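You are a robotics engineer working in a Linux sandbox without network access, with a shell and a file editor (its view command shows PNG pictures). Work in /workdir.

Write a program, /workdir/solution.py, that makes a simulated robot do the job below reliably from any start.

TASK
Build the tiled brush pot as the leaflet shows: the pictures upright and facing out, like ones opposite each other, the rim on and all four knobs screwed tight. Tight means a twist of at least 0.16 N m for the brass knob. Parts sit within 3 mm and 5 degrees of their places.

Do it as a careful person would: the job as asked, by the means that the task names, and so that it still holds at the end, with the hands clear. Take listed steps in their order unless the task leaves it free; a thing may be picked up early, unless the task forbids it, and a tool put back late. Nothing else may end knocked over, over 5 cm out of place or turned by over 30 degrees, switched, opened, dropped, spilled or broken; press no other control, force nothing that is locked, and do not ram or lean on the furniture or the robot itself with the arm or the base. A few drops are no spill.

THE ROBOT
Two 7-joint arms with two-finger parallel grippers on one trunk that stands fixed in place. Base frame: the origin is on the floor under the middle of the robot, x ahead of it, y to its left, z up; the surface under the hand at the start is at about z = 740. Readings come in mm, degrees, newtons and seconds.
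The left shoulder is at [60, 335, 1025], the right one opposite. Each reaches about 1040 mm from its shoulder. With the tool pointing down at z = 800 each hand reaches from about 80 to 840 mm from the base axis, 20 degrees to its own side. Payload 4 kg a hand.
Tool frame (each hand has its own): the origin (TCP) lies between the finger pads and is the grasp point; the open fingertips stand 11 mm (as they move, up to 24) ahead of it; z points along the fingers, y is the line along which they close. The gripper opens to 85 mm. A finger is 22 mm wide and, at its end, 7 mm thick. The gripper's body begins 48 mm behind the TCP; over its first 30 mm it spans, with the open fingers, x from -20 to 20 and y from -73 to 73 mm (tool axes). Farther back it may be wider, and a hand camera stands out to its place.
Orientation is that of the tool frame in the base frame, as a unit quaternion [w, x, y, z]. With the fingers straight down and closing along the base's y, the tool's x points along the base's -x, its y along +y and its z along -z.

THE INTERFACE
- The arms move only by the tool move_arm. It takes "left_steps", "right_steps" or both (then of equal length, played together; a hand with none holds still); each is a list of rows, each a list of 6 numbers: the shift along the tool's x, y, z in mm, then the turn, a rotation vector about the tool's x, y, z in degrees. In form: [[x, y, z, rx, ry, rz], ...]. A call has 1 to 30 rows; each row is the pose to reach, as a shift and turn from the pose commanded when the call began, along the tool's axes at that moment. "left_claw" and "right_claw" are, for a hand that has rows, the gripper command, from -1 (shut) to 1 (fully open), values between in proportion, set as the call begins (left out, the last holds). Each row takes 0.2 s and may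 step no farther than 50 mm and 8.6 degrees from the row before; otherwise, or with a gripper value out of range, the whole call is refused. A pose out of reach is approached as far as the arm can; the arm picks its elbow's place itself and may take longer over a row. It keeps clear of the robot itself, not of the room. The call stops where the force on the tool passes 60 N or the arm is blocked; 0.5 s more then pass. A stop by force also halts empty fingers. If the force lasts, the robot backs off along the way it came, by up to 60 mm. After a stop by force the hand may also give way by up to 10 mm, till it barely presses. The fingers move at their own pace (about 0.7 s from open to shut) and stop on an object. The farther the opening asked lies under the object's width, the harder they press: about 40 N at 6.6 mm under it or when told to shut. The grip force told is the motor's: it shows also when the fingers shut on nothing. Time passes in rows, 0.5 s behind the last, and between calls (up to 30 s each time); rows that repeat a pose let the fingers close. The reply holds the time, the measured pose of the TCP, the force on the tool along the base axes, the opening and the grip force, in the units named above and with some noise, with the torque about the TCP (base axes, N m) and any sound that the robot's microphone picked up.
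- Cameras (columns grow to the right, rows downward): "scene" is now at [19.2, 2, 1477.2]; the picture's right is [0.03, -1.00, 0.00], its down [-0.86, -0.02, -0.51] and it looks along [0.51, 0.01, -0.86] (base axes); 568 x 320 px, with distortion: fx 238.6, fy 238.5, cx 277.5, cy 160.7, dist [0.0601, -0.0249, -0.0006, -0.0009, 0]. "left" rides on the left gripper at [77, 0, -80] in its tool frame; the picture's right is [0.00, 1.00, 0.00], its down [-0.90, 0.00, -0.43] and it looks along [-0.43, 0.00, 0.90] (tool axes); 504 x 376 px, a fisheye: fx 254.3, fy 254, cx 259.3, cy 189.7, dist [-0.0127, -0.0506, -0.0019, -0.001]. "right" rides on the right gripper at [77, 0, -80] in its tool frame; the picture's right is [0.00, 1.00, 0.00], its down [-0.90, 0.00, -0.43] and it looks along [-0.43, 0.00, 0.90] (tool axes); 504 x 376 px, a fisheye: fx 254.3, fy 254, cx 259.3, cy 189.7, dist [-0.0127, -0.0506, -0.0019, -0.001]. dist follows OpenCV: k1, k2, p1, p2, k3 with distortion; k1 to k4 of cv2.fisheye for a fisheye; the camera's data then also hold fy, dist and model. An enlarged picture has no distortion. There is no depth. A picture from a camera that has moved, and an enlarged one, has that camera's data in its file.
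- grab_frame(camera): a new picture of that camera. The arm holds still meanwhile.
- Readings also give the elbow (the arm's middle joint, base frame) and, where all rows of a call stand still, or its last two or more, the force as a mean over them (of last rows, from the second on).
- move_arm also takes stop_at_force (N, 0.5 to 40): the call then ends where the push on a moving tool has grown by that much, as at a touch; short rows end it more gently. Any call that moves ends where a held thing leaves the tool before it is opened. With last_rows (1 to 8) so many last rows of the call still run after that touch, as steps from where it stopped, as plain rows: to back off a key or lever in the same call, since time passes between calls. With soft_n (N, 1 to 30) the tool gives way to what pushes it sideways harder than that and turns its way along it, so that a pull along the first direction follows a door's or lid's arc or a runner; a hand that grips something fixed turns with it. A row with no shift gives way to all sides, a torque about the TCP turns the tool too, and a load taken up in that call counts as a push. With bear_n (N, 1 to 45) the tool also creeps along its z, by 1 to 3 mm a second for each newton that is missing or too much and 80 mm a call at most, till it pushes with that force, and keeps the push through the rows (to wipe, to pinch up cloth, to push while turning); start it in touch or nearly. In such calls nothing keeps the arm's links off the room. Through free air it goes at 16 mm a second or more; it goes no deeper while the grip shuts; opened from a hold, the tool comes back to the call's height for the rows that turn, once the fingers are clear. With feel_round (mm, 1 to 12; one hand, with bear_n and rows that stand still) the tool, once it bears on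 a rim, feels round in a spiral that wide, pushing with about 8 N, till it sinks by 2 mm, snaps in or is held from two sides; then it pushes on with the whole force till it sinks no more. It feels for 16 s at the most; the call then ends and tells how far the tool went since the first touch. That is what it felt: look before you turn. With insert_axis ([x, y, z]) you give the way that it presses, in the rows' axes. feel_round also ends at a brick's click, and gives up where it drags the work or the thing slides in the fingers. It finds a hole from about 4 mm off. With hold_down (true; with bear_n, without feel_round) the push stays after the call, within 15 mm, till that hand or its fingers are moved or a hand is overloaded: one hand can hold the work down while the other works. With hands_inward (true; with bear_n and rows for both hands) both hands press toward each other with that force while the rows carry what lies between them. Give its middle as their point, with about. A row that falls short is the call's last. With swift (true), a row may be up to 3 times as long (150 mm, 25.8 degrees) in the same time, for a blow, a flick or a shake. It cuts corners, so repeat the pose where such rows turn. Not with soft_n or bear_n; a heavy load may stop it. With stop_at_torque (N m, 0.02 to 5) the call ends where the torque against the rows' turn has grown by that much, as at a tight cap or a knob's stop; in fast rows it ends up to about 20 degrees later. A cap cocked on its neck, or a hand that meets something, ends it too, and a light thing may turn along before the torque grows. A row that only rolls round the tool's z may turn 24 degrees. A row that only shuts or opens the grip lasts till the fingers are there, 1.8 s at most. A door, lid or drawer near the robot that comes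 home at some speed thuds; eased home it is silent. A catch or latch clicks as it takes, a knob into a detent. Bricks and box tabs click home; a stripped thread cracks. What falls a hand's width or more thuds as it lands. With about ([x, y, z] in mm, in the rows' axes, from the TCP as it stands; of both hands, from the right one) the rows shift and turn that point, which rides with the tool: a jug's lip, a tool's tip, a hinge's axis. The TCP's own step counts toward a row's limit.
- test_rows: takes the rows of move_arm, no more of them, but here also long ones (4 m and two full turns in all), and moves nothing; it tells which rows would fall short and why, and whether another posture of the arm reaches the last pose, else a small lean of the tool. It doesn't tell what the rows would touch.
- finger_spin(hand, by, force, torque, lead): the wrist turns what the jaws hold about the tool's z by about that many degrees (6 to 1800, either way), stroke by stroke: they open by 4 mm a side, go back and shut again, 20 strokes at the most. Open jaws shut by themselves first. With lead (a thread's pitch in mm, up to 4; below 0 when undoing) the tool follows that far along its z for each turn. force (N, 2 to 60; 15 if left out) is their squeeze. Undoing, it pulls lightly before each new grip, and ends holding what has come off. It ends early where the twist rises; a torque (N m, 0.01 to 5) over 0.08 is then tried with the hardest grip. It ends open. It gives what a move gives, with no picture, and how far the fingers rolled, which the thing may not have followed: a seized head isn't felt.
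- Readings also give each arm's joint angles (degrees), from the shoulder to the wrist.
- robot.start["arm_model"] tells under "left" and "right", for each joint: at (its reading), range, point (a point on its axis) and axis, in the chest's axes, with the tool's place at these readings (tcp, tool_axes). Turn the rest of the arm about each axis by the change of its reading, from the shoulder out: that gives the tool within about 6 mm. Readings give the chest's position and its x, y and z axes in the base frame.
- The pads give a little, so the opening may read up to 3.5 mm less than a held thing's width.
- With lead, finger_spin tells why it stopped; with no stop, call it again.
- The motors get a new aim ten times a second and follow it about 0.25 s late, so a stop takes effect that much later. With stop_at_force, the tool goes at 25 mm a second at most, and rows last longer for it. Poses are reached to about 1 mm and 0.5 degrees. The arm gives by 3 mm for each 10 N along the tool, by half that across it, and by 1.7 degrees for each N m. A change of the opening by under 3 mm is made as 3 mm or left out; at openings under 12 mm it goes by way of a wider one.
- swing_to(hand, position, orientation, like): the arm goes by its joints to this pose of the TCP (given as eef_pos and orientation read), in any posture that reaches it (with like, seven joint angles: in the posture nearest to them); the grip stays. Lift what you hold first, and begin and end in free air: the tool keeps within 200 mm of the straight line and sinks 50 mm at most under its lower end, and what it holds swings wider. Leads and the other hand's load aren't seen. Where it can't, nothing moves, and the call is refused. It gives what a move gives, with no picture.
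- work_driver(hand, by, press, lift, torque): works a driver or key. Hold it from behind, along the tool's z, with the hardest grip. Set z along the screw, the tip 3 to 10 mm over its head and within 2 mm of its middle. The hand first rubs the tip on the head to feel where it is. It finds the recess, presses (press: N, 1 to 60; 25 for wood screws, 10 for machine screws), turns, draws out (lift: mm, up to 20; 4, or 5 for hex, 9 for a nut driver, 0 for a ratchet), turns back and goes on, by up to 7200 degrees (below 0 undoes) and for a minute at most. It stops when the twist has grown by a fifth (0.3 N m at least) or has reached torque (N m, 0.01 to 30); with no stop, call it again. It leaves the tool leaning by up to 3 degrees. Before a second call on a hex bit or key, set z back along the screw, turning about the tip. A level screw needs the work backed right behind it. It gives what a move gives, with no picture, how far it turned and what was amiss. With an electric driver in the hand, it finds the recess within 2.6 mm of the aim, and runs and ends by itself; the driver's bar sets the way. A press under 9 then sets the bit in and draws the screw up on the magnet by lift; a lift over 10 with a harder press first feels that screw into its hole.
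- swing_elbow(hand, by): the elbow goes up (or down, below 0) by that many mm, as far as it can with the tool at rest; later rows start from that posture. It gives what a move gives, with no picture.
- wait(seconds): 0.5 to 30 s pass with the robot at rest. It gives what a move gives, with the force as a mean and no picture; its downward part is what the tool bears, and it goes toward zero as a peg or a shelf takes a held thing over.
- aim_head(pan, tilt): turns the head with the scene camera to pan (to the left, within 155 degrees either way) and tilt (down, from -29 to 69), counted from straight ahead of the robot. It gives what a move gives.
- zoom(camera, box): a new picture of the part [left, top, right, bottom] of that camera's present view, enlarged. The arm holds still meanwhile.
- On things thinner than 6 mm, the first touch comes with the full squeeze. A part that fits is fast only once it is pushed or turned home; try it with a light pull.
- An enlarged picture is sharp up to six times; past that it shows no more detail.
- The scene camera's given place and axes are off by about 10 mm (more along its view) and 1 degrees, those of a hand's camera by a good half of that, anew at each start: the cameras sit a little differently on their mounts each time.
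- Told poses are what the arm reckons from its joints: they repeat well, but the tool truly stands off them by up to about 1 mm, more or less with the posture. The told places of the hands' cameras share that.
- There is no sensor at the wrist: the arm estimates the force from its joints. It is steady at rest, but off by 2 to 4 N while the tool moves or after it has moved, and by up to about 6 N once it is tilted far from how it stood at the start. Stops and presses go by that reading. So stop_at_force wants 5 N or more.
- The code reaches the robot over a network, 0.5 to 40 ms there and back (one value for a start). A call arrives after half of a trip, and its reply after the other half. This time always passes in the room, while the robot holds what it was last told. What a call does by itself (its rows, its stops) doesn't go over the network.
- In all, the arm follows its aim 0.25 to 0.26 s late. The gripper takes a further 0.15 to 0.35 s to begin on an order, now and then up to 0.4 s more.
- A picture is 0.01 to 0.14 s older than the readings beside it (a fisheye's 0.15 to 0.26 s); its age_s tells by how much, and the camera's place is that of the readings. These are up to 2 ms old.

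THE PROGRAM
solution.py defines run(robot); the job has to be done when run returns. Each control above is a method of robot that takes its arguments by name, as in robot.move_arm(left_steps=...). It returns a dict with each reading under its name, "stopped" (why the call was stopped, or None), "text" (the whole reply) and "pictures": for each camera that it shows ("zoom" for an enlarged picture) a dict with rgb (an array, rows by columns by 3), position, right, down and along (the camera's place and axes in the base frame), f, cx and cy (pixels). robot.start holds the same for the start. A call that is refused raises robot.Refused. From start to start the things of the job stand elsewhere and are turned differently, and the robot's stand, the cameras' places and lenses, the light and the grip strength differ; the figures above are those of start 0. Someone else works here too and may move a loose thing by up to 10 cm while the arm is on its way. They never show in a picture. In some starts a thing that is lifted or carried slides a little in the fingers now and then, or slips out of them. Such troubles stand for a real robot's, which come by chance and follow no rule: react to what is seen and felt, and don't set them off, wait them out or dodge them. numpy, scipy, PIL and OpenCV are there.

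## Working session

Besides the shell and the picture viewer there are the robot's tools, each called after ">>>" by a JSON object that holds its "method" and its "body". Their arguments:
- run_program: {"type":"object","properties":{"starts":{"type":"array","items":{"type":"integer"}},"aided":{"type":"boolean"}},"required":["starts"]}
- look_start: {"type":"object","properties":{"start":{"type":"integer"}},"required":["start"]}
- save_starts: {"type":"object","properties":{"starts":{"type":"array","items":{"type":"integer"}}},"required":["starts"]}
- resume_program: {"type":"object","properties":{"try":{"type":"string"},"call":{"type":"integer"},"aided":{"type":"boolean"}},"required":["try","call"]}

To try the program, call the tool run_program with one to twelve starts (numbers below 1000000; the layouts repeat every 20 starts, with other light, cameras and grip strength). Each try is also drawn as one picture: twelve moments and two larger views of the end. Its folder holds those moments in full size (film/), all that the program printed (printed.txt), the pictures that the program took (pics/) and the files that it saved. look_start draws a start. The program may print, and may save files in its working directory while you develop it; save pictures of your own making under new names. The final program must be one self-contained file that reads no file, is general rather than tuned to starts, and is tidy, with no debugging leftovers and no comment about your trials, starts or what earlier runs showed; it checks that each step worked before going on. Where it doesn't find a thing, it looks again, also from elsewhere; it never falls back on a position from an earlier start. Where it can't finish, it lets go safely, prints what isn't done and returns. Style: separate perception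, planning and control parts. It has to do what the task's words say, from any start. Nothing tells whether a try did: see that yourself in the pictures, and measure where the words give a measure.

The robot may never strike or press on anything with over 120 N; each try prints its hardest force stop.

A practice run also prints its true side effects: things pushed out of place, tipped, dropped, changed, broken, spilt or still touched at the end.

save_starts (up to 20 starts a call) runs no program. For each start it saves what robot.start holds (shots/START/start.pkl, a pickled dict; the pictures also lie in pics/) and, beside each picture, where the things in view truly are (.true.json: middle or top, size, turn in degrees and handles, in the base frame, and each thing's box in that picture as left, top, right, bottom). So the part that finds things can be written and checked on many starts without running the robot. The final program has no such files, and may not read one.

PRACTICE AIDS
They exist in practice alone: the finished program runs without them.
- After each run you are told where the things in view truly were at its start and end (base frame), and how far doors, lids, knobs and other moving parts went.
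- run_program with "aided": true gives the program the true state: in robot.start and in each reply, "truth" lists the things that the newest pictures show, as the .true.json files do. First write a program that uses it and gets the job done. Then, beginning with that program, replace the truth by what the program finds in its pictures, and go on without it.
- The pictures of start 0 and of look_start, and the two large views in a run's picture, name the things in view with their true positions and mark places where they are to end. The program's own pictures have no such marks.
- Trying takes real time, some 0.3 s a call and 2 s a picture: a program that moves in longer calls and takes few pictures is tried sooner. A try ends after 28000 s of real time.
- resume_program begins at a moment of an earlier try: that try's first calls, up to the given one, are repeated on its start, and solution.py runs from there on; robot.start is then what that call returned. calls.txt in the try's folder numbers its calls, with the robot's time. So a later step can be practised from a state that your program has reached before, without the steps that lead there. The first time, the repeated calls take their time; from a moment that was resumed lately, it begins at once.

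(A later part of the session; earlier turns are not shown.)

```bash
cd /workdir && cat src/job.py
```

```text
# ======================================================================================
# The job, 1: keeping track of the table
# ======================================================================================

KIT = {'post': 4, 'tile': 4, 'rim': 1, 'knob': 4}
HOLDERS = {'stand': 'post', 'rack': 'tile'}
SURVEY_BOX = [110, 0, 410, 270]


class Bench:
    """The two arms and what they have seen of the table."""

    def __init__(self, robot):
        link = Link(robot)
        self.arms = {hand: Arm(link, hand) for hand in SIDES}
        self.calibrated = set()
        self.active = None
        self.surveys = 0
        self.base = None
        self.mounted = {}  # by kind and place; posed in the frame of the pot's base
        self.fixtures, self.loose = [], []
        self.leads = []  # parts as they were last seen, before they went missing

    @property
    def pot(self):
        if self.base is None:
            return []
        return [self.base, *(part.at(self.base.pose @ part.pose) for part in self.mounted.values())]

    def surroundings(self, without=None):
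        return [part for part in self.fixtures + self.loose if part is not without]

    def things(self, without=None):
        return self.surroundings(without) + self.pot

    def missing(self, kind):
        """How many parts of a kind are neither in the pot, nor in a hand, nor seen on the table."""
        known = [*self.mounted.values(), *self.loose, *(arm.load for arm in self.arms.values() if arm.load)]
        return KIT[kind] - sum(part.kind == kind for part in known)

    def free_places(self, kind):
        return [place for place in range(KIT[kind]) if (kind, place) not in self.mounted]

    def go(self, arm, goal, still=2):
        """Move one arm through free air, with the other one out of the way."""
        for other in self.arms.values():
            if not other.load and (other is not arm or other.is_contorted or other.is_stuck):
                self.park(other)
        self.active = arm.hand
        arm.travel(goal, Solids(self.things()), still)

    def park(self, arm):
        goal = rest_pose(arm.hand)
        if arm.is_contorted or arm.is_stuck:
            arm.glide(within_reach(arm.hand, at_height(arm.pose, CRUISE_Z)))
            arm.is_stuck = False
            if arm.pose[2, 3] > CRUISE_Z - 80:
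                arm.swing(goal)
        if arm.miss(goal)[0] > 10:
            arm.travel(goal, Solids(self.things()), still=0)
            if arm.is_askew:
                arm.swing(goal)

    def survey(self, arm, tools):
        views = []
        for tool in tools:
            self.go(arm, tool)
            views.append(arm.snap(SURVEY_BOX, arm.occluders()))
        return views

    def take_stock(self):
        """Look over the whole table, see what is still where it was, and search for the rest."""
        attempt, self.surveys = self.surveys, self.surveys + 1
        views = {hand: self.survey(self.arms[hand], survey_poses(hand, attempt))
                 for hand in sorted(SIDES, key=lambda hand: hand != self.active)}
        every_view = sum(views.values(), [])
        self.find_pot(every_view)
        self.find_fixtures(every_view)
        for hand in reversed(views):
            if hand not in self.calibrated:
                self.calibrate(self.arms[hand], views[hand])
        for holder in self.fixtures:
            if holder.kind in HOLDERS:
                holder.pose = fitted(holder, every_view, ON_TABLE, self.things(without=holder))[1].pose
        for part in list(self.loose):
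            if fitted(part, every_view, NEARLY, self.things(without=part))[0] < 0.2:
                self.lose_track_of(part)
        if attempt == 0:
            for kind in ('rim', 'knob'):
                self.loose += self.lying_flat(kind, every_view)
        for holder in self.fixtures:
            if holder.kind in HOLDERS:
                self.inspect(holder, HOLDERS[holder.kind])
        for kind in KIT:
            self.search(kind, every_view)

    def find_pot(self, views):
        if self.mounted and self.follow_pot(views):
            return
        base = TableMap(views).take('base')
        if base is None:
            raise Mishap('the base of the pot is not to be seen')
        quarters = round((yaw_of(self.base.pose) - yaw_of(base.pose)) / 90) if self.base else 0
        self.base = base.at(base.pose @ upright(0, 0, 0, 90 * quarters))
        if len(self.calibrated) == len(self.arms):
            self.follow_pot(views)

    def follow_pot(self, views):
        """Bring the pot's place up to date; tells whether the views show it near where it was."""
        whole = match_near_first(self.pot, views, (UNMOVED, ON_TABLE), self.surroundings())
        base, *mounted = (part.at(whole.motion @ part.pose) for part in self.pot)
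        alone = match([base], views, UNMOVED, self.surroundings() + mounted)
        if not whole.found and (whole.support < 0.12 or alone.support < 0.28):
            return False
        self.base.pose = alone.motion @ base.pose if alone.found else base.pose
        return True

    def find_fixtures(self, views):
        """The holders and the leaflet; one that the table's map does not show is taken to be where it was."""
        table = TableMap(views).without([self.base])
        found = {part.kind: part for part in self.fixtures}
        for kind in HOLDERS:
            known = found.get(kind)
            if known and match([known], views, UNMOVED, self.things(without=known)).found:
                table.without([known])
            else:
                found[kind] = table.take(kind) or known
        table.take('rim')
        found['leaflet'] = table.take_leaflet() or found.get('leaflet')
        self.fixtures = list(filter(None, found.values()))

    def calibrate(self, arm, earlier_views):
        """Learn how the hand's camera sits on its mount, by viewing the base from all round."""
        views = []
        for tool in circling_poses(arm.hand, self.base):
            self.go(arm, tool)
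            views.append(arm.look_at([self.base], 18))
        result = calibration(views, self.base, self.surroundings())
        if result is None:
            raise Mishap('the views of the base do not agree')
        arm.lens.error, self.base.pose = result
        self.calibrated.add(arm.hand)
        for view in earlier_views:
            view.camera = view.camera @ arm.lens.error

    def lying_flat(self, kind, views):
        """The rim or the knobs that the table's map shows besides the known things, as if they were upright."""
        table = TableMap(views, self.things()).without(self.things())
        rims = [table.take('rim')] if self.missing('rim') else []
        parts = {'rim': rims, 'knob': table.take_knobs(self.missing('knob'))}.get(kind, [])
        return [fitted(part, views, ON_TABLE, self.things())[1] for part in parts if part]

    def inspect(self, holder, kind):
        """Find out what stands in a holder, looking from its near end and, if need be, from its far end."""
        row = [Part(kind, holder.pose @ upright(0, y, HOLDER_TOP)) for y in HOLDER_PLACES]
        for eye in sorted(transform(holder.pose, [(0, -150, 330), (0, 150, 330)]), key=lambda eye: eye[0]):
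            unknown = [place for place in row if all(flat_distance(place.pose, part.pose) > 15 for part in self.loose)]
            if not unknown or not self.missing(kind):
                return
            arm, tool = viewpoint(self.arms.values(), eye, np.concatenate([place.corners for place in unknown]), self.active)[1]
            self.go(arm, tool)
            for place in unknown:
                if self.missing(kind):
                    others = [holder, *(other for other in row if other is not place)]
                    self.loose += filter(None, [identify(place, arm.look_at([place], 8), others)])

    def lose_track_of(self, part):
        self.loose = [other for other in self.loose if other is not part]
        self.leads = [part, *self.leads[:3]]

    def search(self, kind, views):
        """Find the missing parts of a kind: where they were last seen, in the pot, or wherever they have fallen."""
        leads = [part for part in self.leads if part.kind == kind]

        def strays(some_views):
            return [guess for guess in guess_strays(kind, some_views, self.things()) if not self.is_known(guess)]

        def round_last_place():
            arm = min(self.arms.values(), key=lambda arm: np.linalg.norm(leads[0].middle - shoulder(arm.hand)))
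            return strays(self.survey(arm, glancing_poses(arm.hand, leads[0].middle)) + views[::2]) + leads

        sources = [lambda: still_there(leads, views, self.things()),
                   lambda: guess_seated(kind, self.free_places(kind), self.base, views, self.things()),
                   lambda: strays(views)[:4] + self.lying_flat(kind, views),
                   lambda: round_last_place()[:5] if leads else []]
        for source in sources:
            for guess in source() if self.missing(kind) else ():
                if self.missing(kind) and not self.is_known(guess):
                    self.examine(guess)

    def is_known(self, part):
        """Whether something that is known already fills the part's place."""
        known = self.loose + self.pot[1:]
        solids, alike = Solids(known), [other.middle for other in known if other.kind == part.kind]
        overlaps = solids.clearance(part.middle[None]) < 0 or solids.clearance(part.skin) < -4
        return overlaps or any(np.linalg.norm(part.middle - one) < 14 for one in alike)

    def examine(self, guess):
        """Look closely from several sides and take note of the part that is there; tells whether there is one."""
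        views = []
        for arm, tool in close_viewpoints(self.arms.values(), guess, self.active, self.things()):
            self.go(arm, tool)
            views.append(arm.look_at([guess], 15))
        part = recognise(guess, views, self.things())
        if part is None or self.is_known(part):
            return False
        place, seat = seat_of(part, self.base) or (None, None)
        if place in self.free_places(part.kind) and (part.picture or part.kind != 'tile'):
            self.mounted[part.kind, place] = part.at(seat)
        else:
            self.loose.append(part)
        return True


# ======================================================================================
# The job, 2: building the pot
# ======================================================================================

TOUCH = 6.0
SEATED = {'post': 2.2, 'tile': 9.0, 'rim': 6.0, 'knob': 2.2}  # how near its seat a part has to come to rest
SUNK = {'post': 7.0, 'tile': 7.0, 'rim': 7.0, 'knob': 3.0}
NUDGES = [(0, 0, 0), (1.2, 0, 0), (-1.2, 0, 0), (0, 1.2, 1), (0, -1.2, -1)]  # along the tool's x and y, and in yaw
THREAD = 360 * (ROD_TIP - KNOB_SINK - RIM_SEAT - RIM_HEIGHT)  # degrees that take a knob down to the rim, at 1 mm pitch
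FREE_TURNING = 6 * STROKE  # a knob surely runs freely this far
TIGHT = 0.16  # N m, as the task asks
SNUG = 0.2  # N m
KNOB_FLATS = 8  # as the fingers feel them
LAST_TWISTS = (0.21, 0.26, 0.3)  # N m
LIGHT_GRIP, HARDEST_GRIP = 15.0, 60.0  # N
MOST_STEPS = 120
MOST_SETBACKS = 10
SETBACKS = (Mishap, ValueError, cv2.error)  # the last two come of pictures that show too little to reckon with


@dataclass
class Screwing:
    """How far a knob has come on its rod."""
    turned: float = 0.0
    run_down: bool = False
    snug: bool = False
    twist: float = 0.0  # N m, the most that it has borne


class Builder:
    def __init__(self, robot):
        self.bench = Bench(robot)
        self.knobs = [Screwing() for _ in range(4)]
        self.setbacks = 0  # since the pot last grew
        self.pulls = 0
        self.random = np.random.default_rng(0)

    def whim(self):
        """A little chance in the costs of plans, so that one that has failed is not tried over and over."""
        return self.random.uniform(0, 2.0 * np.clip(self.setbacks - 1, 0, 5))

    def steps_left(self):
        """What the leaflet still asks for, in its order: each entry is a kind, a picture and the places open to it."""
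        mounted, free = self.bench.mounted, self.bench.free_places
        pictures = {place: part.picture for (kind, place), part in mounted.items() if kind == 'tile'}
        fish_sides = {(place + (picture == 'flower')) % 2 for place, picture in pictures.items()} or {0, 1}
        steps = [('post', None, free('post')),
                 ('tile', 'fish', [place for place in free('tile') if place % 2 in fish_sides]),
                 ('tile', 'flower', [place for place in free('tile') if place % 2 not in fish_sides or len(fish_sides) == 2]),
                 ('rim', None, free('rim')),
                 ('twist', None, [place for kind, place in mounted if kind == 'knob' and self.knobs[place].twist < TIGHT]),
                 ('knob', None, free('knob'))]
        return [step for step in steps if step[2]]

    def build(self):
        """Work through the steps, looking anew after each mishap, till they are done or nothing helps."""
        in_doubt = True
        for _ in range(MOST_STEPS):
            if not self.steps_left() or self.setbacks > MOST_SETBACKS:
                return
            try:
                if in_doubt:
                    self.free_hands()
                    self.bench.take_stock()
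                    in_doubt = self.draw_base_nearer()
                else:
                    self.do_step(*self.steps_left()[0])
            except SETBACKS as mishap:
                print(f'Looking again: {mishap}.')
                self.setbacks += 1
                in_doubt = True

    def free_hands(self):
        """Put down what is held, and take the fingers off whatever else they are on."""
        for arm in self.bench.arms.values():
            if arm.load:
                self.put_down(arm)
            elif arm.lost:
                self.bench.lose_track_of(arm.lost)
            if arm.reading('grip_force') > 5:
                arm.set_opening(arm.opening + FINGER_ROOM)
            arm.lost = None

    def draw_base_nearer(self):
        """Draw the bare base by one of its rods if another is barely in reach; tells whether that was done."""
        bench = self.bench
        is_far = not bench.mounted and screwing_stretch(bench.base) > EASY_STRETCH
        plan = plan_pull(bench.base, Solids(bench.surroundings())) if is_far and self.pulls < 2 else None
        if plan is None:
            return False
        hand, grip, shift = plan
        arm, self.pulls = bench.arms[hand], self.pulls + 1
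        arm.set_opening(24)
        bench.go(arm, raised(grip, 40))
        if not arm.feel_to(grip, 8.0, 5.0):
            arm.set_opening(0)
            arm.glide(shifted(grip, shift), step=3.0, stop_at_force=20.0)
            arm.set_opening(24)
        arm.glide(raised(arm.pose, 40), step=10.0)
        return True

    def do_step(self, kind, picture, places):
        bench = self.bench
        if kind == 'twist':
            self.screw(places[0])
            return
        parts = [part for part in bench.loose if part.kind == kind and part.picture in (picture, None)]
        if not parts:
            raise Mishap(f'no {picture or kind} part is to be seen')
        ready = [part for part in parts if tilt_of(part.pose) < 5 and part.picture == picture]
        if any(self.set_right(part) for part in parts if part not in ready):
            return
        in_the_way = [part for part in ready if flat_distance(part.pose, bench.base.pose) < 85]
        if not any(self.bring(some, places) for some in (in_the_way, ready) if some):
            raise Mishap(f'no {kind} can be brought to the pot')

    def bring(self, parts, places):
        """Mount one of the upright parts, or else move one to a better spot; tells whether there is a way to."""
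        bench = self.bench
        plans = [plan_transfer(parts, place, bench.base, bench.things(), bench.active, self.whim) for place in places]
        plans = [plan for plan in plans if plan[1]]
        if not plans:
            return any(self.set_right(part) for part in parts)
        transfer = max(plans, key=lambda plan: plan[0])[1]
        if self.pick(transfer):
            self.mount(bench.arms[transfer.hand], transfer.place, transfer.seat)
        return True

    def pick(self, transfer):
        """Take a part; tells False if a close look shows it so different that the plan must be made anew."""
        bench, arm, part = self.bench, self.bench.arms[transfer.hand], transfer.part
        handling = HANDLING[part.kind]
        arm.set_opening(handling.opening)
        bench.go(arm, raised(part.pose @ transfer.grasp, handling.look_from))
        seen = locate(part, arm.look_at([part], 12), bench.things(without=part))
        if seen is None:
            bench.lose_track_of(part)
            raise Mishap(f'the {part.kind} is not where it was')
        turned, part.pose = abs(yaw_of(inverse(part.pose) @ seen)) > 20, seen
        goal = part.pose @ transfer.grasp
        if turned or np.isinf(strain(arm.hand, goal)):
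            return False
        arm.glide(raised(goal, handling.look_from - 15))
        bench.lose_track_of(part)
        arm.take(part, transfer.grasp, handling.width)
        arm.glide(raised(arm.pose, handling.lift), step=12.0, still=2)
        arm.check_load()
        return True

    def hover(self, arm, seat):
        """The tool's pose that holds its load well above a seat."""
        return raised(self.bench.base.pose @ seat @ inverse(arm.load.pose), HANDLING[arm.load.kind].hover)

    def carry_low(self, arm, seat):
        """Bring the held part near the pot at a height from which a fall does no harm."""
        beside = pose_beside_pot(arm, self.hover(arm, seat), self.bench.base, Solids(self.bench.things()))
        if beside is not None:
            self.bench.go(arm, beside, still=0)

    def sight(self, arm, seat):
        """Go near the seat and look at the pot and at the held part."""
        bench = self.bench
        for _ in range(3):
            bench.go(arm, sighting_pose(arm, self.hover(arm, seat), bench.base))
            if bench.follow_pot([arm.look_at(bench.pot, 10)]):
                arm.check_load()
                return
            bench.find_pot(bench.survey(arm, glancing_poses(arm.hand, arm.pose[:3, 3])))
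        raise Mishap('the pot is not to be made out')

    def mount(self, arm, place, seat):
        """Put the held part in its seat, let go and see that it is there."""
        bench, part = self.bench, arm.load
        handling = HANDLING[part.kind]
        self.carry_low(arm, seat)
        series = [[nudge] for nudge in NUDGES] if part.kind == 'tile' else [NUDGES]
        for attempt, nudges in enumerate([NUDGES[:1], *series]):
            self.sight(arm, seat)
            if attempt and part.kind == 'tile' and arm.load_has_turned():
                raise Mishap('the tile has turned in the fingers')
            hover = self.hover(arm, seat)
            arm.glide(hover)
            if self.lower(arm, bench.base.pose @ seat, nudges):
                break
            arm.glide(hover, step=12.0)
        else:
            raise Mishap(f'the {part.kind} does not go into its seat')
        arm.release(handling.opening)
        placed = part.at(bench.base.pose @ seat)
        if part.kind == 'knob':
            self.knobs[place] = Screwing()
        else:
            arm.glide(raised(arm.pose, handling.look_from), still=2)
            clearness, seen = fitted(placed, [arm.look_at([placed], 10)], IN_HOLDER, bench.things())
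            if clearness < 0.25 or seat_of(seen, bench.base) is None:
                self.find_again(placed)
                return
        bench.mounted[part.kind, place] = part.at(seat)
        arm.lost, self.setbacks = None, 0

    def find_again(self, part):
        if not self.bench.examine(part):
            raise Mishap(f'the {part.kind} is not where it was put')

    @staticmethod
    def lower(arm, seat, nudges):
        """Lower the held part into a seat, trying a little aside where it catches; tells whether it got home."""
        kind = arm.load.kind
        handling = HANDLING[kind]
        height = handling.entry + 3
        for x, y, yaw in nudges:
            aside = turn([0, 0, tool_yaw(arm.pose)]) @ (-x, y, 0)
            aim = shifted(seat, aside) @ upright(0, 0, 0, yaw * (kind != 'knob'))
            if not Builder.descend(arm, aim, height):
                arm.glide(raised(aim, handling.hover) @ inverse(arm.load.pose), step=12.0)
                return False
            gap = arm.carried()[0].pose[2, 3] - seat[2, 3]
            if gap > SEATED[kind]:
                arm.check_load()
                gap = arm.carried()[0].pose[2, 3] - seat[2, 3]
            if gap < SEATED[kind]:
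                return gap > -SUNK[kind]
            height = gap + 4
            arm.glide(raised(arm.pose, 5), step=10.0)
        return False

    @staticmethod
    def descend(arm, seat, height):
        """Take the held part from a height over a seat down to its first touch; tells whether there was one."""
        goal, foot = seat @ inverse(arm.load.pose), arm.load.pose[:3, 3]
        if arm.load.kind == 'tile':
            over, dipped, pushed, level, entered = groove_entry(arm.hand, arm.load, seat)
            arm.home_in(over, foot)
            if arm.feel_to(dipped, TOUCH, 2.0):
                return True
            arm.glide(pushed, step=2.0)
            arm.glide(level, step=2.0)
            stages = [(entered, 2.0)]
        else:
            arm.home_in(raised(goal, height), foot)
            stages = [(raised(goal, height - 10), 2.0)] if height > 10 else []
        if height > 21:
            stages.append((raised(goal, 10), 5.0))
        return any(arm.feel_to(tool, TOUCH, step) for tool, step in [*stages, (raised(goal, -8), 2.0)])

    def set_right(self, part):
        """Take a part from where it is and put it down so that it is easier to use; tells whether there is a way to."""
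        bench = self.bench
        for arm in bench.arms.values():
            bench.park(arm)
        for plan in itertools.islice(plan_regrips(part, bench.things(without=part), self.whim), 20):
            arm, pick, put = bench.arms[plan.hand], part.pose @ plan.grasp, plan.rest @ plan.grasp
            ready = backed(pick, APPROACH)
            if arm.can_reach([at_height(ready, CRUISE_Z), ready, pick, raised(pick, 100), raised(put, 100), put]):
                break
        else:
            return False
        arm.set_opening(plan.width + FINGER_ROOM)
        bench.go(arm, ready)
        bench.lose_track_of(part)
        clearness, part = fitted(part, [arm.look_at([part], 12)], NEARLY, bench.things())
        if clearness < 0.2:
            raise Mishap(f'the {part.kind} is not where it was')
        arm.glide(backed(part.pose @ plan.grasp, APPROACH - 10))
        arm.take(part, plan.grasp, plan.width)
        arm.glide(raised(arm.pose, 20), step=8.0, still=2)
        self.put_down(arm)
        return True

    def put_down(self, arm):
        """Stand or lay the held part on a free spot, and look how it has come to rest."""
        bench, opening = self.bench, arm.opening + FINGER_ROOM
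        arm.check_load()
        rests = plan_rests(arm.hand, arm.pose, arm.load, round(arm.opening), free_spots(bench.things()), Solids(bench.things()))
        for _, rest in itertools.islice(rests, 20):
            put = rest @ inverse(arm.load.pose)
            if arm.can_reach([raised(arm.pose, 100), raised(put, 100), put]):
                break
        else:
            rest = rest_as_held(arm.hand, arm.carried()[0], free_spots(bench.things()))
        bench.go(arm, raised(rest @ inverse(arm.load.pose), 40))
        seen = arm.check_load()
        put = rest @ inverse(arm.load.pose)
        arm.glide(raised(put, 10 if seen else 40), step=10.0)
        arm.feel_to(raised(put, -10), TOUCH, 2.0)
        arm.glide(raised(arm.pose, 0.5))
        arm.release(opening)
        arm.glide(backed(arm.pose, APPROACH), step=10.0)
        bench.loose.append(arm.lost)
        bench.go(arm, within_reach(arm.hand, tool_pose(at_height(arm.pose, 980)[:3, 3], tool_yaw(arm.pose))))
        part, arm.lost = arm.lost, None
        bench.lose_track_of(part)
        self.find_again(part)

    def screw(self, place):
        """Take a knob one stage further: down its rod, on till it is snug, or through its last twists."""
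        arm, start, end, pot_has_turned = self.reach_knob(place)
        knob = self.knobs[place]
        if not knob.run_down:
            self.run_down(arm, knob, start, end)
        elif not knob.snug and not (pot_has_turned and knob.turned > THREAD):
            self.spin_down(arm, knob)
        else:
            knob.twist = self.tighten(arm)
            knob.snug = knob.twist >= TIGHT
            self.setbacks = 0 if knob.snug else self.setbacks + 1
        arm.set_opening(HANDLING['knob'].opening)
        arm.glide(within_reach(arm.hand, raised(arm.pose, HANDLING['knob'].look_from), EASY_STRETCH))

    def reach_knob(self, place):
        """Look at a knob on its rod and set the open fingers beside it.

        Gives the arm, the ends of its stroke, and whether the pot has turned since it was last seen.
        """
        bench, handling = self.bench, HANDLING['knob']
        held = bench.mounted['knob', place]
        held.pose = at_height(held.pose, ROD_TIP - KNOB_SINK - min(self.knobs[place].turned, THREAD) / 360)
        knob = held.at(bench.base.pose @ held.pose)
        arm = plan_screwing(bench.arms.values(), knob, bench.active)
        if arm is None:
            raise Mishap('neither arm reaches the knob')
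        arm.set_opening(handling.opening)
        bench.go(arm, within_reach(arm.hand, raised(screwing_poses(arm.hand, knob)[0], handling.look_from), EASY_STRETCH))
        before = bench.base.pose
        if not bench.follow_pot([arm.look_at(bench.pot, 10)]):
            raise Mishap('the pot is not where it was')
        knob = held.at(bench.base.pose @ held.pose)
        if locate(knob, arm.look_at([knob], 10), (), (ON_ROD,)) is None:
            del bench.mounted['knob', place]
            bench.lose_track_of(knob)
            raise Mishap('the knob is not on its rod')
        start, end = screwing_poses(arm.hand, knob)
        arm.glide(raised(start, 15))
        arm.home_in(start, np.zeros(3))
        if arm.miss(start)[0] > 4:
            raise Mishap('the fingers do not get beside the knob')
        return arm, start, end, difference(before, bench.base.pose)[1] > 4

    @staticmethod
    def run_down(arm, knob, start, end):
        """Long strokes of the wrist, for as long as the knob is sure to turn freely."""
        before = knob.turned
        while not knob.run_down:
            arm.set_opening(0)
            goal, left, stalls = raised(end, (before - knob.turned - STROKE) / 360), STROKE, 0
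            while left > 20 and stalls < 2:
                yaw = arm.yaw
                arm.roll(goal, -left, stop_at_torque=0.3)
                left -= yaw - arm.yaw
                knob.turned += yaw - arm.yaw
                stalls = stalls + 1 if yaw - arm.yaw < 15 else 0
            knob.run_down = stalls == 2 or knob.turned > FREE_TURNING - 60
            arm.set_opening(HANDLING['knob'].opening)
            if not knob.run_down:
                arm.roll(raised(start, (before - knob.turned) / 360), STROKE - left)
                arm.home_in(raised(start, (before - knob.turned) / 360), np.zeros(3))

    @staticmethod
    def spin_down(arm, knob):
        """Short strokes, shorter still towards the rim, till the twist has risen in several of them running."""
        if knob.turned > THREAD + 4 * 360:
            raise Mishap('the knob does not come tight')
        risen, far_enough = 0, max(THREAD + 30, knob.turned + 30)
        while risen or knob.turned < far_enough:
            rolled, reached = arm.spin(120 if knob.turned < THREAD - 270 and not risen else 15, SNUG, LIGHT_GRIP)
            knob.turned += rolled if reached else max(rolled, 5)
            risen = risen + 1 if reached else 0
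            if risen == (2 if knob.turned > THREAD - 100 else 4):
                knob.snug = True
                return

    @staticmethod
    def tighten(arm):
        """Turn a snug knob by its flats, ever harder, till the grip or the pot gives; tells what twist it bore."""
        if abs(arm.find_flats(KNOB_FLATS) - HANDLING['knob'].width) > 2:
            raise Mishap('the fingers did not shut on the knob')
        return max(itertools.takewhile(lambda torque: arm.spin(12, torque, HARDEST_GRIP)[1], LAST_TWISTS), default=0.0)


def run(robot):
    builder = Builder(robot)
    builder.build()
    for finish in (builder.free_hands, *(functools.partial(builder.bench.park, arm) for arm in builder.bench.arms.values())):
        with contextlib.suppress(*SETBACKS):
            finish()
    if not builder.steps_left():
        print(f'The pot is built; its knobs bore twists of {[knob.twist for knob in builder.knobs]} N m.')
    for kind, picture, places in builder.steps_left():
        count = min(len(places), 2) if picture else len(places)
        name = f'{picture} tile' if picture else kind
        print(f'Not done: {count} knob(s) not tight.' if kind == 'twist' else f'Not done: {count} {name}(s) not in place.')
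```

```bash
cd /workdir && cat src/planning.py
```

```text
# ======================================================================================
# Planning, 1: reach, routes, viewpoints and grasps
# ======================================================================================

SIDES = {'left': 1.0, 'right': -1.0}
WRIST_BACK = 309.5  # from the TCP back to the wrist
UPPER_ARM, FOREARM = 420.8, 314.3
FULL_STRETCH = 726.0  # from shoulder to wrist, a little short of the straight arm
EASY_STRETCH = 712.0
NEAREST_WRIST = 215.0
FULL_BEND = 112.0
FARTHEST_ACROSS = 72.0  # the arm's heading towards the other arm's side
CRUISE_Z = 1085.0  # the hand is over everything on the table here
BESIDE_POT = 165.0  # from its middle
STROKE = 270.0  # of the wrist, in screwing


@dataclass
class Handling:
    """How a kind of part is gripped and put in; heights in millimetres."""
    width: float
    opening: float
    look_from: float  # over the grasp
    lift: float  # that frees it from its holder
    slide: float  # that it can make in the fingers without falling out
    entry: float  # over its seat, where it first meets the pot
    hover: float  # over its seat, where it is well above the rods


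HANDLING = {
    'post': Handling(24.0, 46, 52, 35, 30, ROD_TIP - SOCKET_FLOOR, ROD_TIP - SOCKET_FLOOR + 11),
    'tile': Handling(7.0, 30, 54, 40, 29, SOCKET_FLOOR + POST_HEIGHT - PLATE_TOP, ROD_TIP - PLATE_TOP + 11),
    'rim': Handling(25.0, 48, 70, 25, 8, ROD_TIP - RIM_SEAT, ROD_TIP - RIM_SEAT + 15),
    'knob': Handling(21.2, 38, 55, 20, 8, KNOB_SINK, KNOB_SINK + 22),
}


def shoulder(hand):
    return np.array([60.0, SIDES[hand] * 335.0, 1025.0])


def wrist_offset(hand, tool):
    return tool[:3, 3] - WRIST_BACK * tool[:3, 2] - shoulder(hand)


def winding(hand, tool):
    """How far the last joint is turned from its one end, near 0, towards its other, near 340."""
    return (SIDES[hand] * (tool_yaw(tool) - bearing(wrist_offset(hand, tool))) + 10) % 360 - 10


def wound_yaw(hand, tool, wound):
    """The tool's yaw, counted on through full turns, at about that winding."""
    rough = bearing(wrist_offset(hand, tool)) + SIDES[hand] * wound
    return rough + wrap(tool_yaw(tool) - rough)


def wrist_bend(hand, tool):
    """The angle between the forearm and the tool, with the elbow up."""
    offset = wrist_offset(hand, tool)
    stretch, level = np.linalg.norm(offset), np.linalg.norm(offset[:2])
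    droop = np.arccos(np.clip((FOREARM ** 2 + stretch ** 2 - UPPER_ARM ** 2) / (2 * FOREARM * stretch), -1, 1))
    slope = np.arctan2(offset[2], level) - droop
    return np.degrees(np.arccos(np.clip(np.r_[np.cos(slope) * offset[:2] / level, np.sin(slope)] @ tool[:3, 2], -1, 1)))


def strain(hand, tool):
    """How awkward a pose is for an arm: 0 is easy, infinite is out of reach."""
    offset = wrist_offset(hand, tool)
    stretch, level = np.linalg.norm(offset), np.linalg.norm(offset[:2])
    wound, across = winding(hand, tool), -SIDES[hand] * bearing(offset)
    if stretch > FULL_STRETCH or level < NEAREST_WRIST or across > FARTHEST_ACROSS or not 10 < wound < 335:
        return np.inf
    bend = wrist_bend(hand, tool)
    if bend > FULL_BEND:
        return np.inf
    excess = [(stretch - 670) / 25, (300 - level) / 50, (abs(wound - 175) - 120) / 25, (bend - 100) / 10, (25 - bend) / 15]
    return float(np.sum(np.maximum(excess, 0) ** 2))


def within_reach(hand, tool, stretch=FULL_STRETCH):
    """The pose, tipped outwards and shifted level towards or away from the shoulder as far as is needed."""
    excess = wrist_bend(hand, tool) - FULL_BEND - 1
    if excess > 0:
        tool = pose(tool[:3, 3], turn(excess * unit(np.cross(wrist_offset(hand, tool), UP))) @ tool[:3, :3])
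    offset = wrist_offset(hand, tool)
    level = np.linalg.norm(offset[:2])
    wanted = np.clip(level, NEAREST_WRIST, np.sqrt(stretch ** 2 - offset[2] ** 2))
    return shifted(tool, np.r_[offset[:2] * (wanted / level - 1), 0])


def line(start, start_yaw, goal, goal_yaw, spacing=4.0):
    """Closely spaced poses after the start, up to the goal."""
    leans = [turn_vector(turn([0, 0, -yaw]) @ tool[:3, :3] @ POINT_DOWN)
             for tool, yaw in ((start, start_yaw), (goal, goal_yaw))]
    shift, swing = goal[:3, 3] - start[:3, 3], goal_yaw - start_yaw
    count = int(max(1, np.ceil(np.linalg.norm(shift) / spacing), np.ceil(np.hypot(swing, np.linalg.norm(leans[1] - leans[0])))))
    return [pose(start[:3, 3] + share * shift,
                 turn([0, 0, start_yaw + share * swing]) @ turn(leans[0] + share * (leans[1] - leans[0])) @ POINT_DOWN)
            for share in np.arange(1, count + 1) / count]


def rows_along(path, step, swing):
    """Poses on a closely spaced path that lie a step or a swing apart, with shorter steps at both ends."""
    moves = [inverse(one) @ other for one, other in zip(path, path[1:])]
    lengths = np.cumsum([0] + [max(np.linalg.norm(move[:3, 3]) / step, np.linalg.norm(turn_vector(move)) / swing)
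                               for move in moves])
    count = int(np.ceil(lengths[-1])) if lengths[-1] > 1 else 0
    places = np.interp((np.arange(count) + 0.5) * lengths[-1] / max(count, 1), lengths, np.arange(len(path)))
    return [path[int(i)] @ pose(share * moves[int(i)][:3, 3], turn(share * turn_vector(moves[int(i)])))
            for share, i in map(np.modf, places)] + path[-1:]


def room(tool, body, solids):
    """The gap between the things on the table and the solids that ride with the tool."""
    return min(solids.clearance(transform(tool, body.skin)), body.clearance(transform(inverse(tool), solids.spikes), 38.0) - 3)


def route(hand, start, start_yaw, goal, body, solids, margin):
    """Stretches of poses that take the tool up as far as is needed, across, and down to the goal."""
    def gap_at(tool):
        return min(room(tool, body, solids), transform(tool, body.skin)[:, 2].min() - TABLE_Z)

    def footprint(tool):
        return transform(tool, body.skin[::20])[:, :2]

    def is_clear(tool, wanted):
        return gap_at(tool) >= min(wanted, *(gap - 1 + 0.2 * np.abs(footprint(tool) - end).max() for end, gap in ends))

    goal_yaw = wound_yaw(hand, goal, winding(hand, goal))
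    ends = [(footprint(tool), gap_at(tool)) for tool in (start, goal)]
    for wanted, height in itertools.product((margin, 8, 2), max(start[2, 3], goal[2, 3]) + np.arange(0, 300, 15)):
        stops = [(start, start_yaw), (goal, goal_yaw)]
        stops[1:1] = [(at_height(tool, height), yaw) for tool, yaw in stops if height - tool[2, 3] > 10]
        stretches = [[within_reach(hand, tool, FULL_STRETCH + 3) for tool in line(*one, *other)]
                     for one, other in zip(stops, stops[1:])]
        if all(is_clear(tool, wanted) for stretch in stretches for tool in stretch[::3]):
            return stretches
    return None


def ranked(options, further_cost):
    """Goes through the possible ones of (cost, option) pairs, the best first.

    The further cost of an option is worked out only when it may matter.
    """
    queue = [(cost, True, i, option) for i, (cost, option) in enumerate(options)]
    heapq.heapify(queue)
    while queue and np.isfinite(queue[0][0]):
        cost, unfinished, i, option = heapq.heappop(queue)
        if unfinished:
            heapq.heappush(queue, (cost + further_cost(option), False, i, option))
        else:
            yield cost, option


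def cheapest(options, further_cost):
    return next(ranked(options, further_cost), (np.inf, None))


def rest_pose(hand):
    return tool_pose((420, SIDES[hand] * 540, CRUISE_Z), SIDES[hand] * 70)


def survey_poses(hand, attempt):
    """High poses from which a hand's camera covers its half of the table; they differ from attempt to attempt."""
    aside = turn(UP * 100 * attempt) @ (45 * bool(attempt), 0, 0)
    places = [aside + (x, SIDES[hand] * y, CRUISE_Z) for x, y in ((450, 380), (620, 330), (600, 60), (440, 60))]
    return [within_reach(hand, tool_pose(place, bearing(place - shoulder(hand)) + SIDES[hand] * 20)) for place in places]


def circling_poses(hand, base):
    """Poses from which the camera sees the pot's base from all round."""
    above = transform(base.pose, UP * 205)
    poses = []
    for wound, lean, ahead in ((20, 0, -15), (100, 0, 25), (180, 20, 25), (260, 0, -5), (325, -10, 25)):
        tool = tool_pose(above, bearing(above - shoulder(hand)) + SIDES[hand] * wound, lean)
        poses.append(within_reach(hand, at_height(tool @ pose((ahead, 0, 0)), above[2]), EASY_STRETCH))
    return poses


def glancing_poses(hand, point):
    """Poses over a point and round about it, from which the camera sees what is near."""
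    middle = np.r_[point[:2], max(point[2] + 30, 1000)]
    return [within_reach(hand, tool_pose(middle + turn([0, 0, yaw]) @ (40, 0, 0), yaw), EASY_STRETCH)
            for yaw in bearing(middle - shoulder(hand)) + SIDES[hand] * np.array([50, 130, 210, 290])]


def viewpoint(arms, eye, targets, busy_hand, others=()):
    """The arm and the pose that best show the targets from about the eye, and the cost."""
    options = []
    for arm, yaw, lean in itertools.product(arms, range(0, 360, 15), (0, 15, -15)):
        tool = tool_pose((0, 0, 0), yaw, lean)
        wanted = shifted(tool, eye - (tool @ arm.lens.mount)[:3, 3])
        tool = within_reach(arm.hand, wanted, EASY_STRETCH - 12)
        cost = strain(arm.hand, tool) + abs(lean) / 30 + flat_distance(tool, wanted) / 30 + (arm.hand != busy_hand)
        options.append((cost, (arm, tool)))
    solids = Solids(others)
    blocked = np.mean(solids.hide(targets, eye, 0.0)) if others else 0.0

    def further_cost(option):
        arm, tool = option
        if room(tool, arm.body, solids) < 15:
            return np.inf
        return 20 * np.mean(~arm.lens.sees(tool, targets, arm.occluders(tool)))

    cost, best = cheapest(options, further_cost)
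    return cost + 10 * blocked, best


def close_viewpoints(arms, part, busy_hand, others):
    """Three arms and poses that show a part from different sides."""
    headings = range(0, 360, 40)
    eyes = [np.r_[part.middle[:2], max(1020, part.corners[:, 2].max() + 160)] + turn(UP * heading) @ (110, 0, 0)
            for heading in headings]
    choices = [viewpoint(arms, eye, part.skin[::3], busy_hand, others) for eye in eyes]

    def cost(trio):
        apart = min(abs(wrap(headings[a] - headings[b])) for a, b in itertools.combinations(trio, 2))
        return sum(choices[i][0] for i in trio) + (120 - apart) / 12

    best = [choices[i][1] for i in min(itertools.combinations(range(len(eyes)), 3), key=cost) if choices[i][1]]
    return sorted(best, key=lambda option: (option[0].hand != busy_hand, winding(option[0].hand, option[1])))


def pose_beside_pot(arm, hover, base, solids):
    """A low pose that a part from afar can be carried to before it is lifted over the pot, or None."""
    away = (arm.pose - base.pose)[:2, 3]
    if np.linalg.norm(away) < BESIDE_POT:
        return None
    place = np.r_[base.pose[:2, 3] + BESIDE_POT * unit(away), arm.pose[2, 3]]
    options = [pose(place + UP * rise, hover[:3, :3]) for rise in range(15, 100, 15)]
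    return next((tool for tool in options if strain(arm.hand, tool) < 10 and room(tool, arm.body, solids) > 32), None)


def sighting_pose(arm, hover, base):
    """A pose from which the nearest rods' tips show past the gripper and its load, even if that has slid down."""
    hover = raised(hover, 0.7 * HANDLING[arm.load.kind].slide)
    tips = transform(base.pose, [(x, y, ROD_TIP) for x, y in CORNERS])
    needed = 1 + 2 * (np.linalg.norm((tips - arm.carried(hover)[0].middle)[:, :2], axis=1) < 55)
    back = -unit(hover[:3, 0] * (1, 1, 0))
    distances = (0,) if arm.load.kind == 'knob' else (0, 20, 40, 60)
    options = [within_reach(arm.hand, shifted(hover, back * distance), FULL_STRETCH - 4) for distance in distances]
    return max(options, key=lambda tool: needed @ arm.lens.sees(tool, tips, arm.occluders(tool)))


def grasps(part):
    """(Cost, tool pose in the part's frame) for the ways to grip an upright part."""
    tip = fingertip_reach(HANDLING[part.kind].width)
    result = []
    for lean in (0, 15, -15) if part.kind == 'knob' else (0, 15, 30, -15):
        low_corner = pose((5 * np.sign(lean), 0, -tip))
        height = 1.5 + 6 * abs(np.sin(np.radians(lean)))
        if part.kind == 'post':
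            tools = [tool_pose((0, 0, POST_HEIGHT - 11), yaw, lean) for yaw in range(0, 360, 90)]
        elif part.kind == 'tile':
            tools = [tool_pose((0, 0, TILE_HEIGHT - 7), yaw, lean) for yaw in (0, 180)]
        elif part.kind == 'rim':
            tools = [upright(0, 0, 0, side) @ tool_pose((0, 47.5, height), yaw, lean) @ low_corner
                     for side in range(0, 360, 90) for yaw in (0, 180)]
        else:
            tools = [tool_pose((0, 0, height), yaw, lean) @ low_corner for yaw in range(0, 360, 30)]
        result += [(abs(lean) / 10 + (lean < 0), tool) for tool in tools]
    return result


@dataclass
class Transfer:
    hand: str
    part: Part
    grasp: np.ndarray
    place: int
    seat: np.ndarray


def crowding(tool, kind, height, solids):
    """How tight it is for the open gripper at a pose and on its way down there."""
    body = gripper_body(HANDLING[kind].opening)
    gap = min(room(raised(tool, up), body, solids) for up in np.linspace(0, height, 4))
    return np.inf if gap < 4 else (max(0, 20 - gap) / 7) ** 2


def plan_transfer(parts, place, base, others, busy_hand, whim):
    """The easiest way to bring one of the parts to a place in the pot, and its cost."""
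    kind = parts[0].kind
    handling = HANDLING[kind]
    options = []
    for part, hand in itertools.product(parts, SIDES):
        for cost, grasp in grasps(part):
            pick = part.pose @ grasp
            cost += whim() + (hand != busy_hand) + strain(hand, raised(pick, handling.look_from)) + 0.2 * strain(hand, pick)
            for seat in seats(kind, place) if np.isfinite(cost) else ():
                put = base.pose @ seat @ grasp
                swing = abs(winding(hand, put) - winding(hand, pick)) / 300
                options.append((cost + swing + strain(hand, raised(put, handling.hover)) + 0.2 * strain(hand, put),
                                Transfer(hand, part, grasp, place, seat)))
    solids = {part: Solids([other for other in others if other is not part]) for part in parts}
    at_pick = {}

    def further_cost(transfer):
        part, grasp = transfer.part, transfer.grasp
        key = (part, grasp.tobytes())
        if key not in at_pick:
            at_pick[key] = crowding(part.pose @ grasp, kind, handling.look_from, solids[part])
        if np.isinf(at_pick[key]):
            return np.inf
        return at_pick[key] + 0.3 * crowding(base.pose @ transfer.seat @ grasp, kind, handling.hover, solids[part])

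    return cheapest(options, further_cost)


def groove_entry(hand, tile, seat):
    """Tool poses that lead a tilted tile into its grooves, one corner after the other.

    The first corner is held over its groove, dipped in and pushed to the groove's end; then the tile is set upright.
    """
    def poses(side):
        corner = pose((side * SIZES['tile'][0] / 2, 0, 0))
        return [seat @ pose((side * along, 0, HANDLING['tile'].entry - depth)) @ corner
                @ pose(rotation=turn([0, side * tilt, 0])) @ inverse(corner) @ inverse(tile.pose)
                for along, depth, tilt in ((-2.5, -3, 7), (-2.5, 4.5, 7), (1.5, 4.5, 7), (1.5, 4.5, 0), (1.5, 12, 0))]

    return min(poses(1), poses(-1), key=lambda tools: strain(hand, tools[0]))


def centred_in_fingers(held, grasp):
    """A part's pose in the tool frame once the fingers have drawn it to their middle."""
    return shifted(held, (0, -(held @ grasp)[1, 3], 0))


def screwing_poses(hand, knob):
    """The tool's poses at the start and end of a long tightening stroke on a knob that sits on a rod."""
    tool = knob.pose @ tool_pose((0, 0, 2.5 + fingertip_reach(HANDLING['knob'].width)), 0)
    middle = bearing(wrist_offset(hand, tool)) + SIDES[hand] * 172
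    return [tool_pose(tool[:3, 3], middle + side * STROKE / 2) for side in (1, -1)]


def plan_screwing(arms, knob, busy_hand):
    """The arm that best reaches a knob on the pot, or None."""
    options = [((arm.hand != busy_hand) + strain(arm.hand, screwing_poses(arm.hand, knob)[0]), arm) for arm in arms]
    return cheapest(options, lambda arm: 0)[1]


def screwing_stretch(base):
    """How far an arm has to stretch to screw a knob onto the rod that is hardest to reach."""
    knobs = [Part('knob', base.pose @ seats('knob', place)[0]) for place in range(4)]
    return max(min(np.linalg.norm(wrist_offset(hand, screwing_poses(hand, knob)[0])) for hand in SIDES) for knob in knobs)


def plan_pull(base, solids):
    """The hand, its grip on a rod and the shift that draw the bare base into easy reach, or None.

    The base trails straight behind the rod, and the fingers shut along the way, so that it neither turns nor tips.
    """
    options = []
    for corner, distance in itertools.product(CORNERS, (15, 25, 35, 45)):
        tip = transform(base.pose, (*corner, ROD_TIP))
        shift = distance * unit((tip - base.pose[:3, 3]) * (1, 1, 0))
        moved = base.at(shifted(base.pose, shift))
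        cost = distance / 10 + max(screwing_stretch(moved) - EASY_STRETCH + 8, 0) + max(5 - solids.clearance(moved.skin), 0) / 2
        for hand, side in itertools.product(SIDES, (-90, 90)):
            grip = tool_pose(tip, bearing(shift) + side)
            options.append((cost + strain(hand, raised(grip, 40)), (hand, grip, shift)))
    return cheapest(options, lambda option: 0)[1]
```

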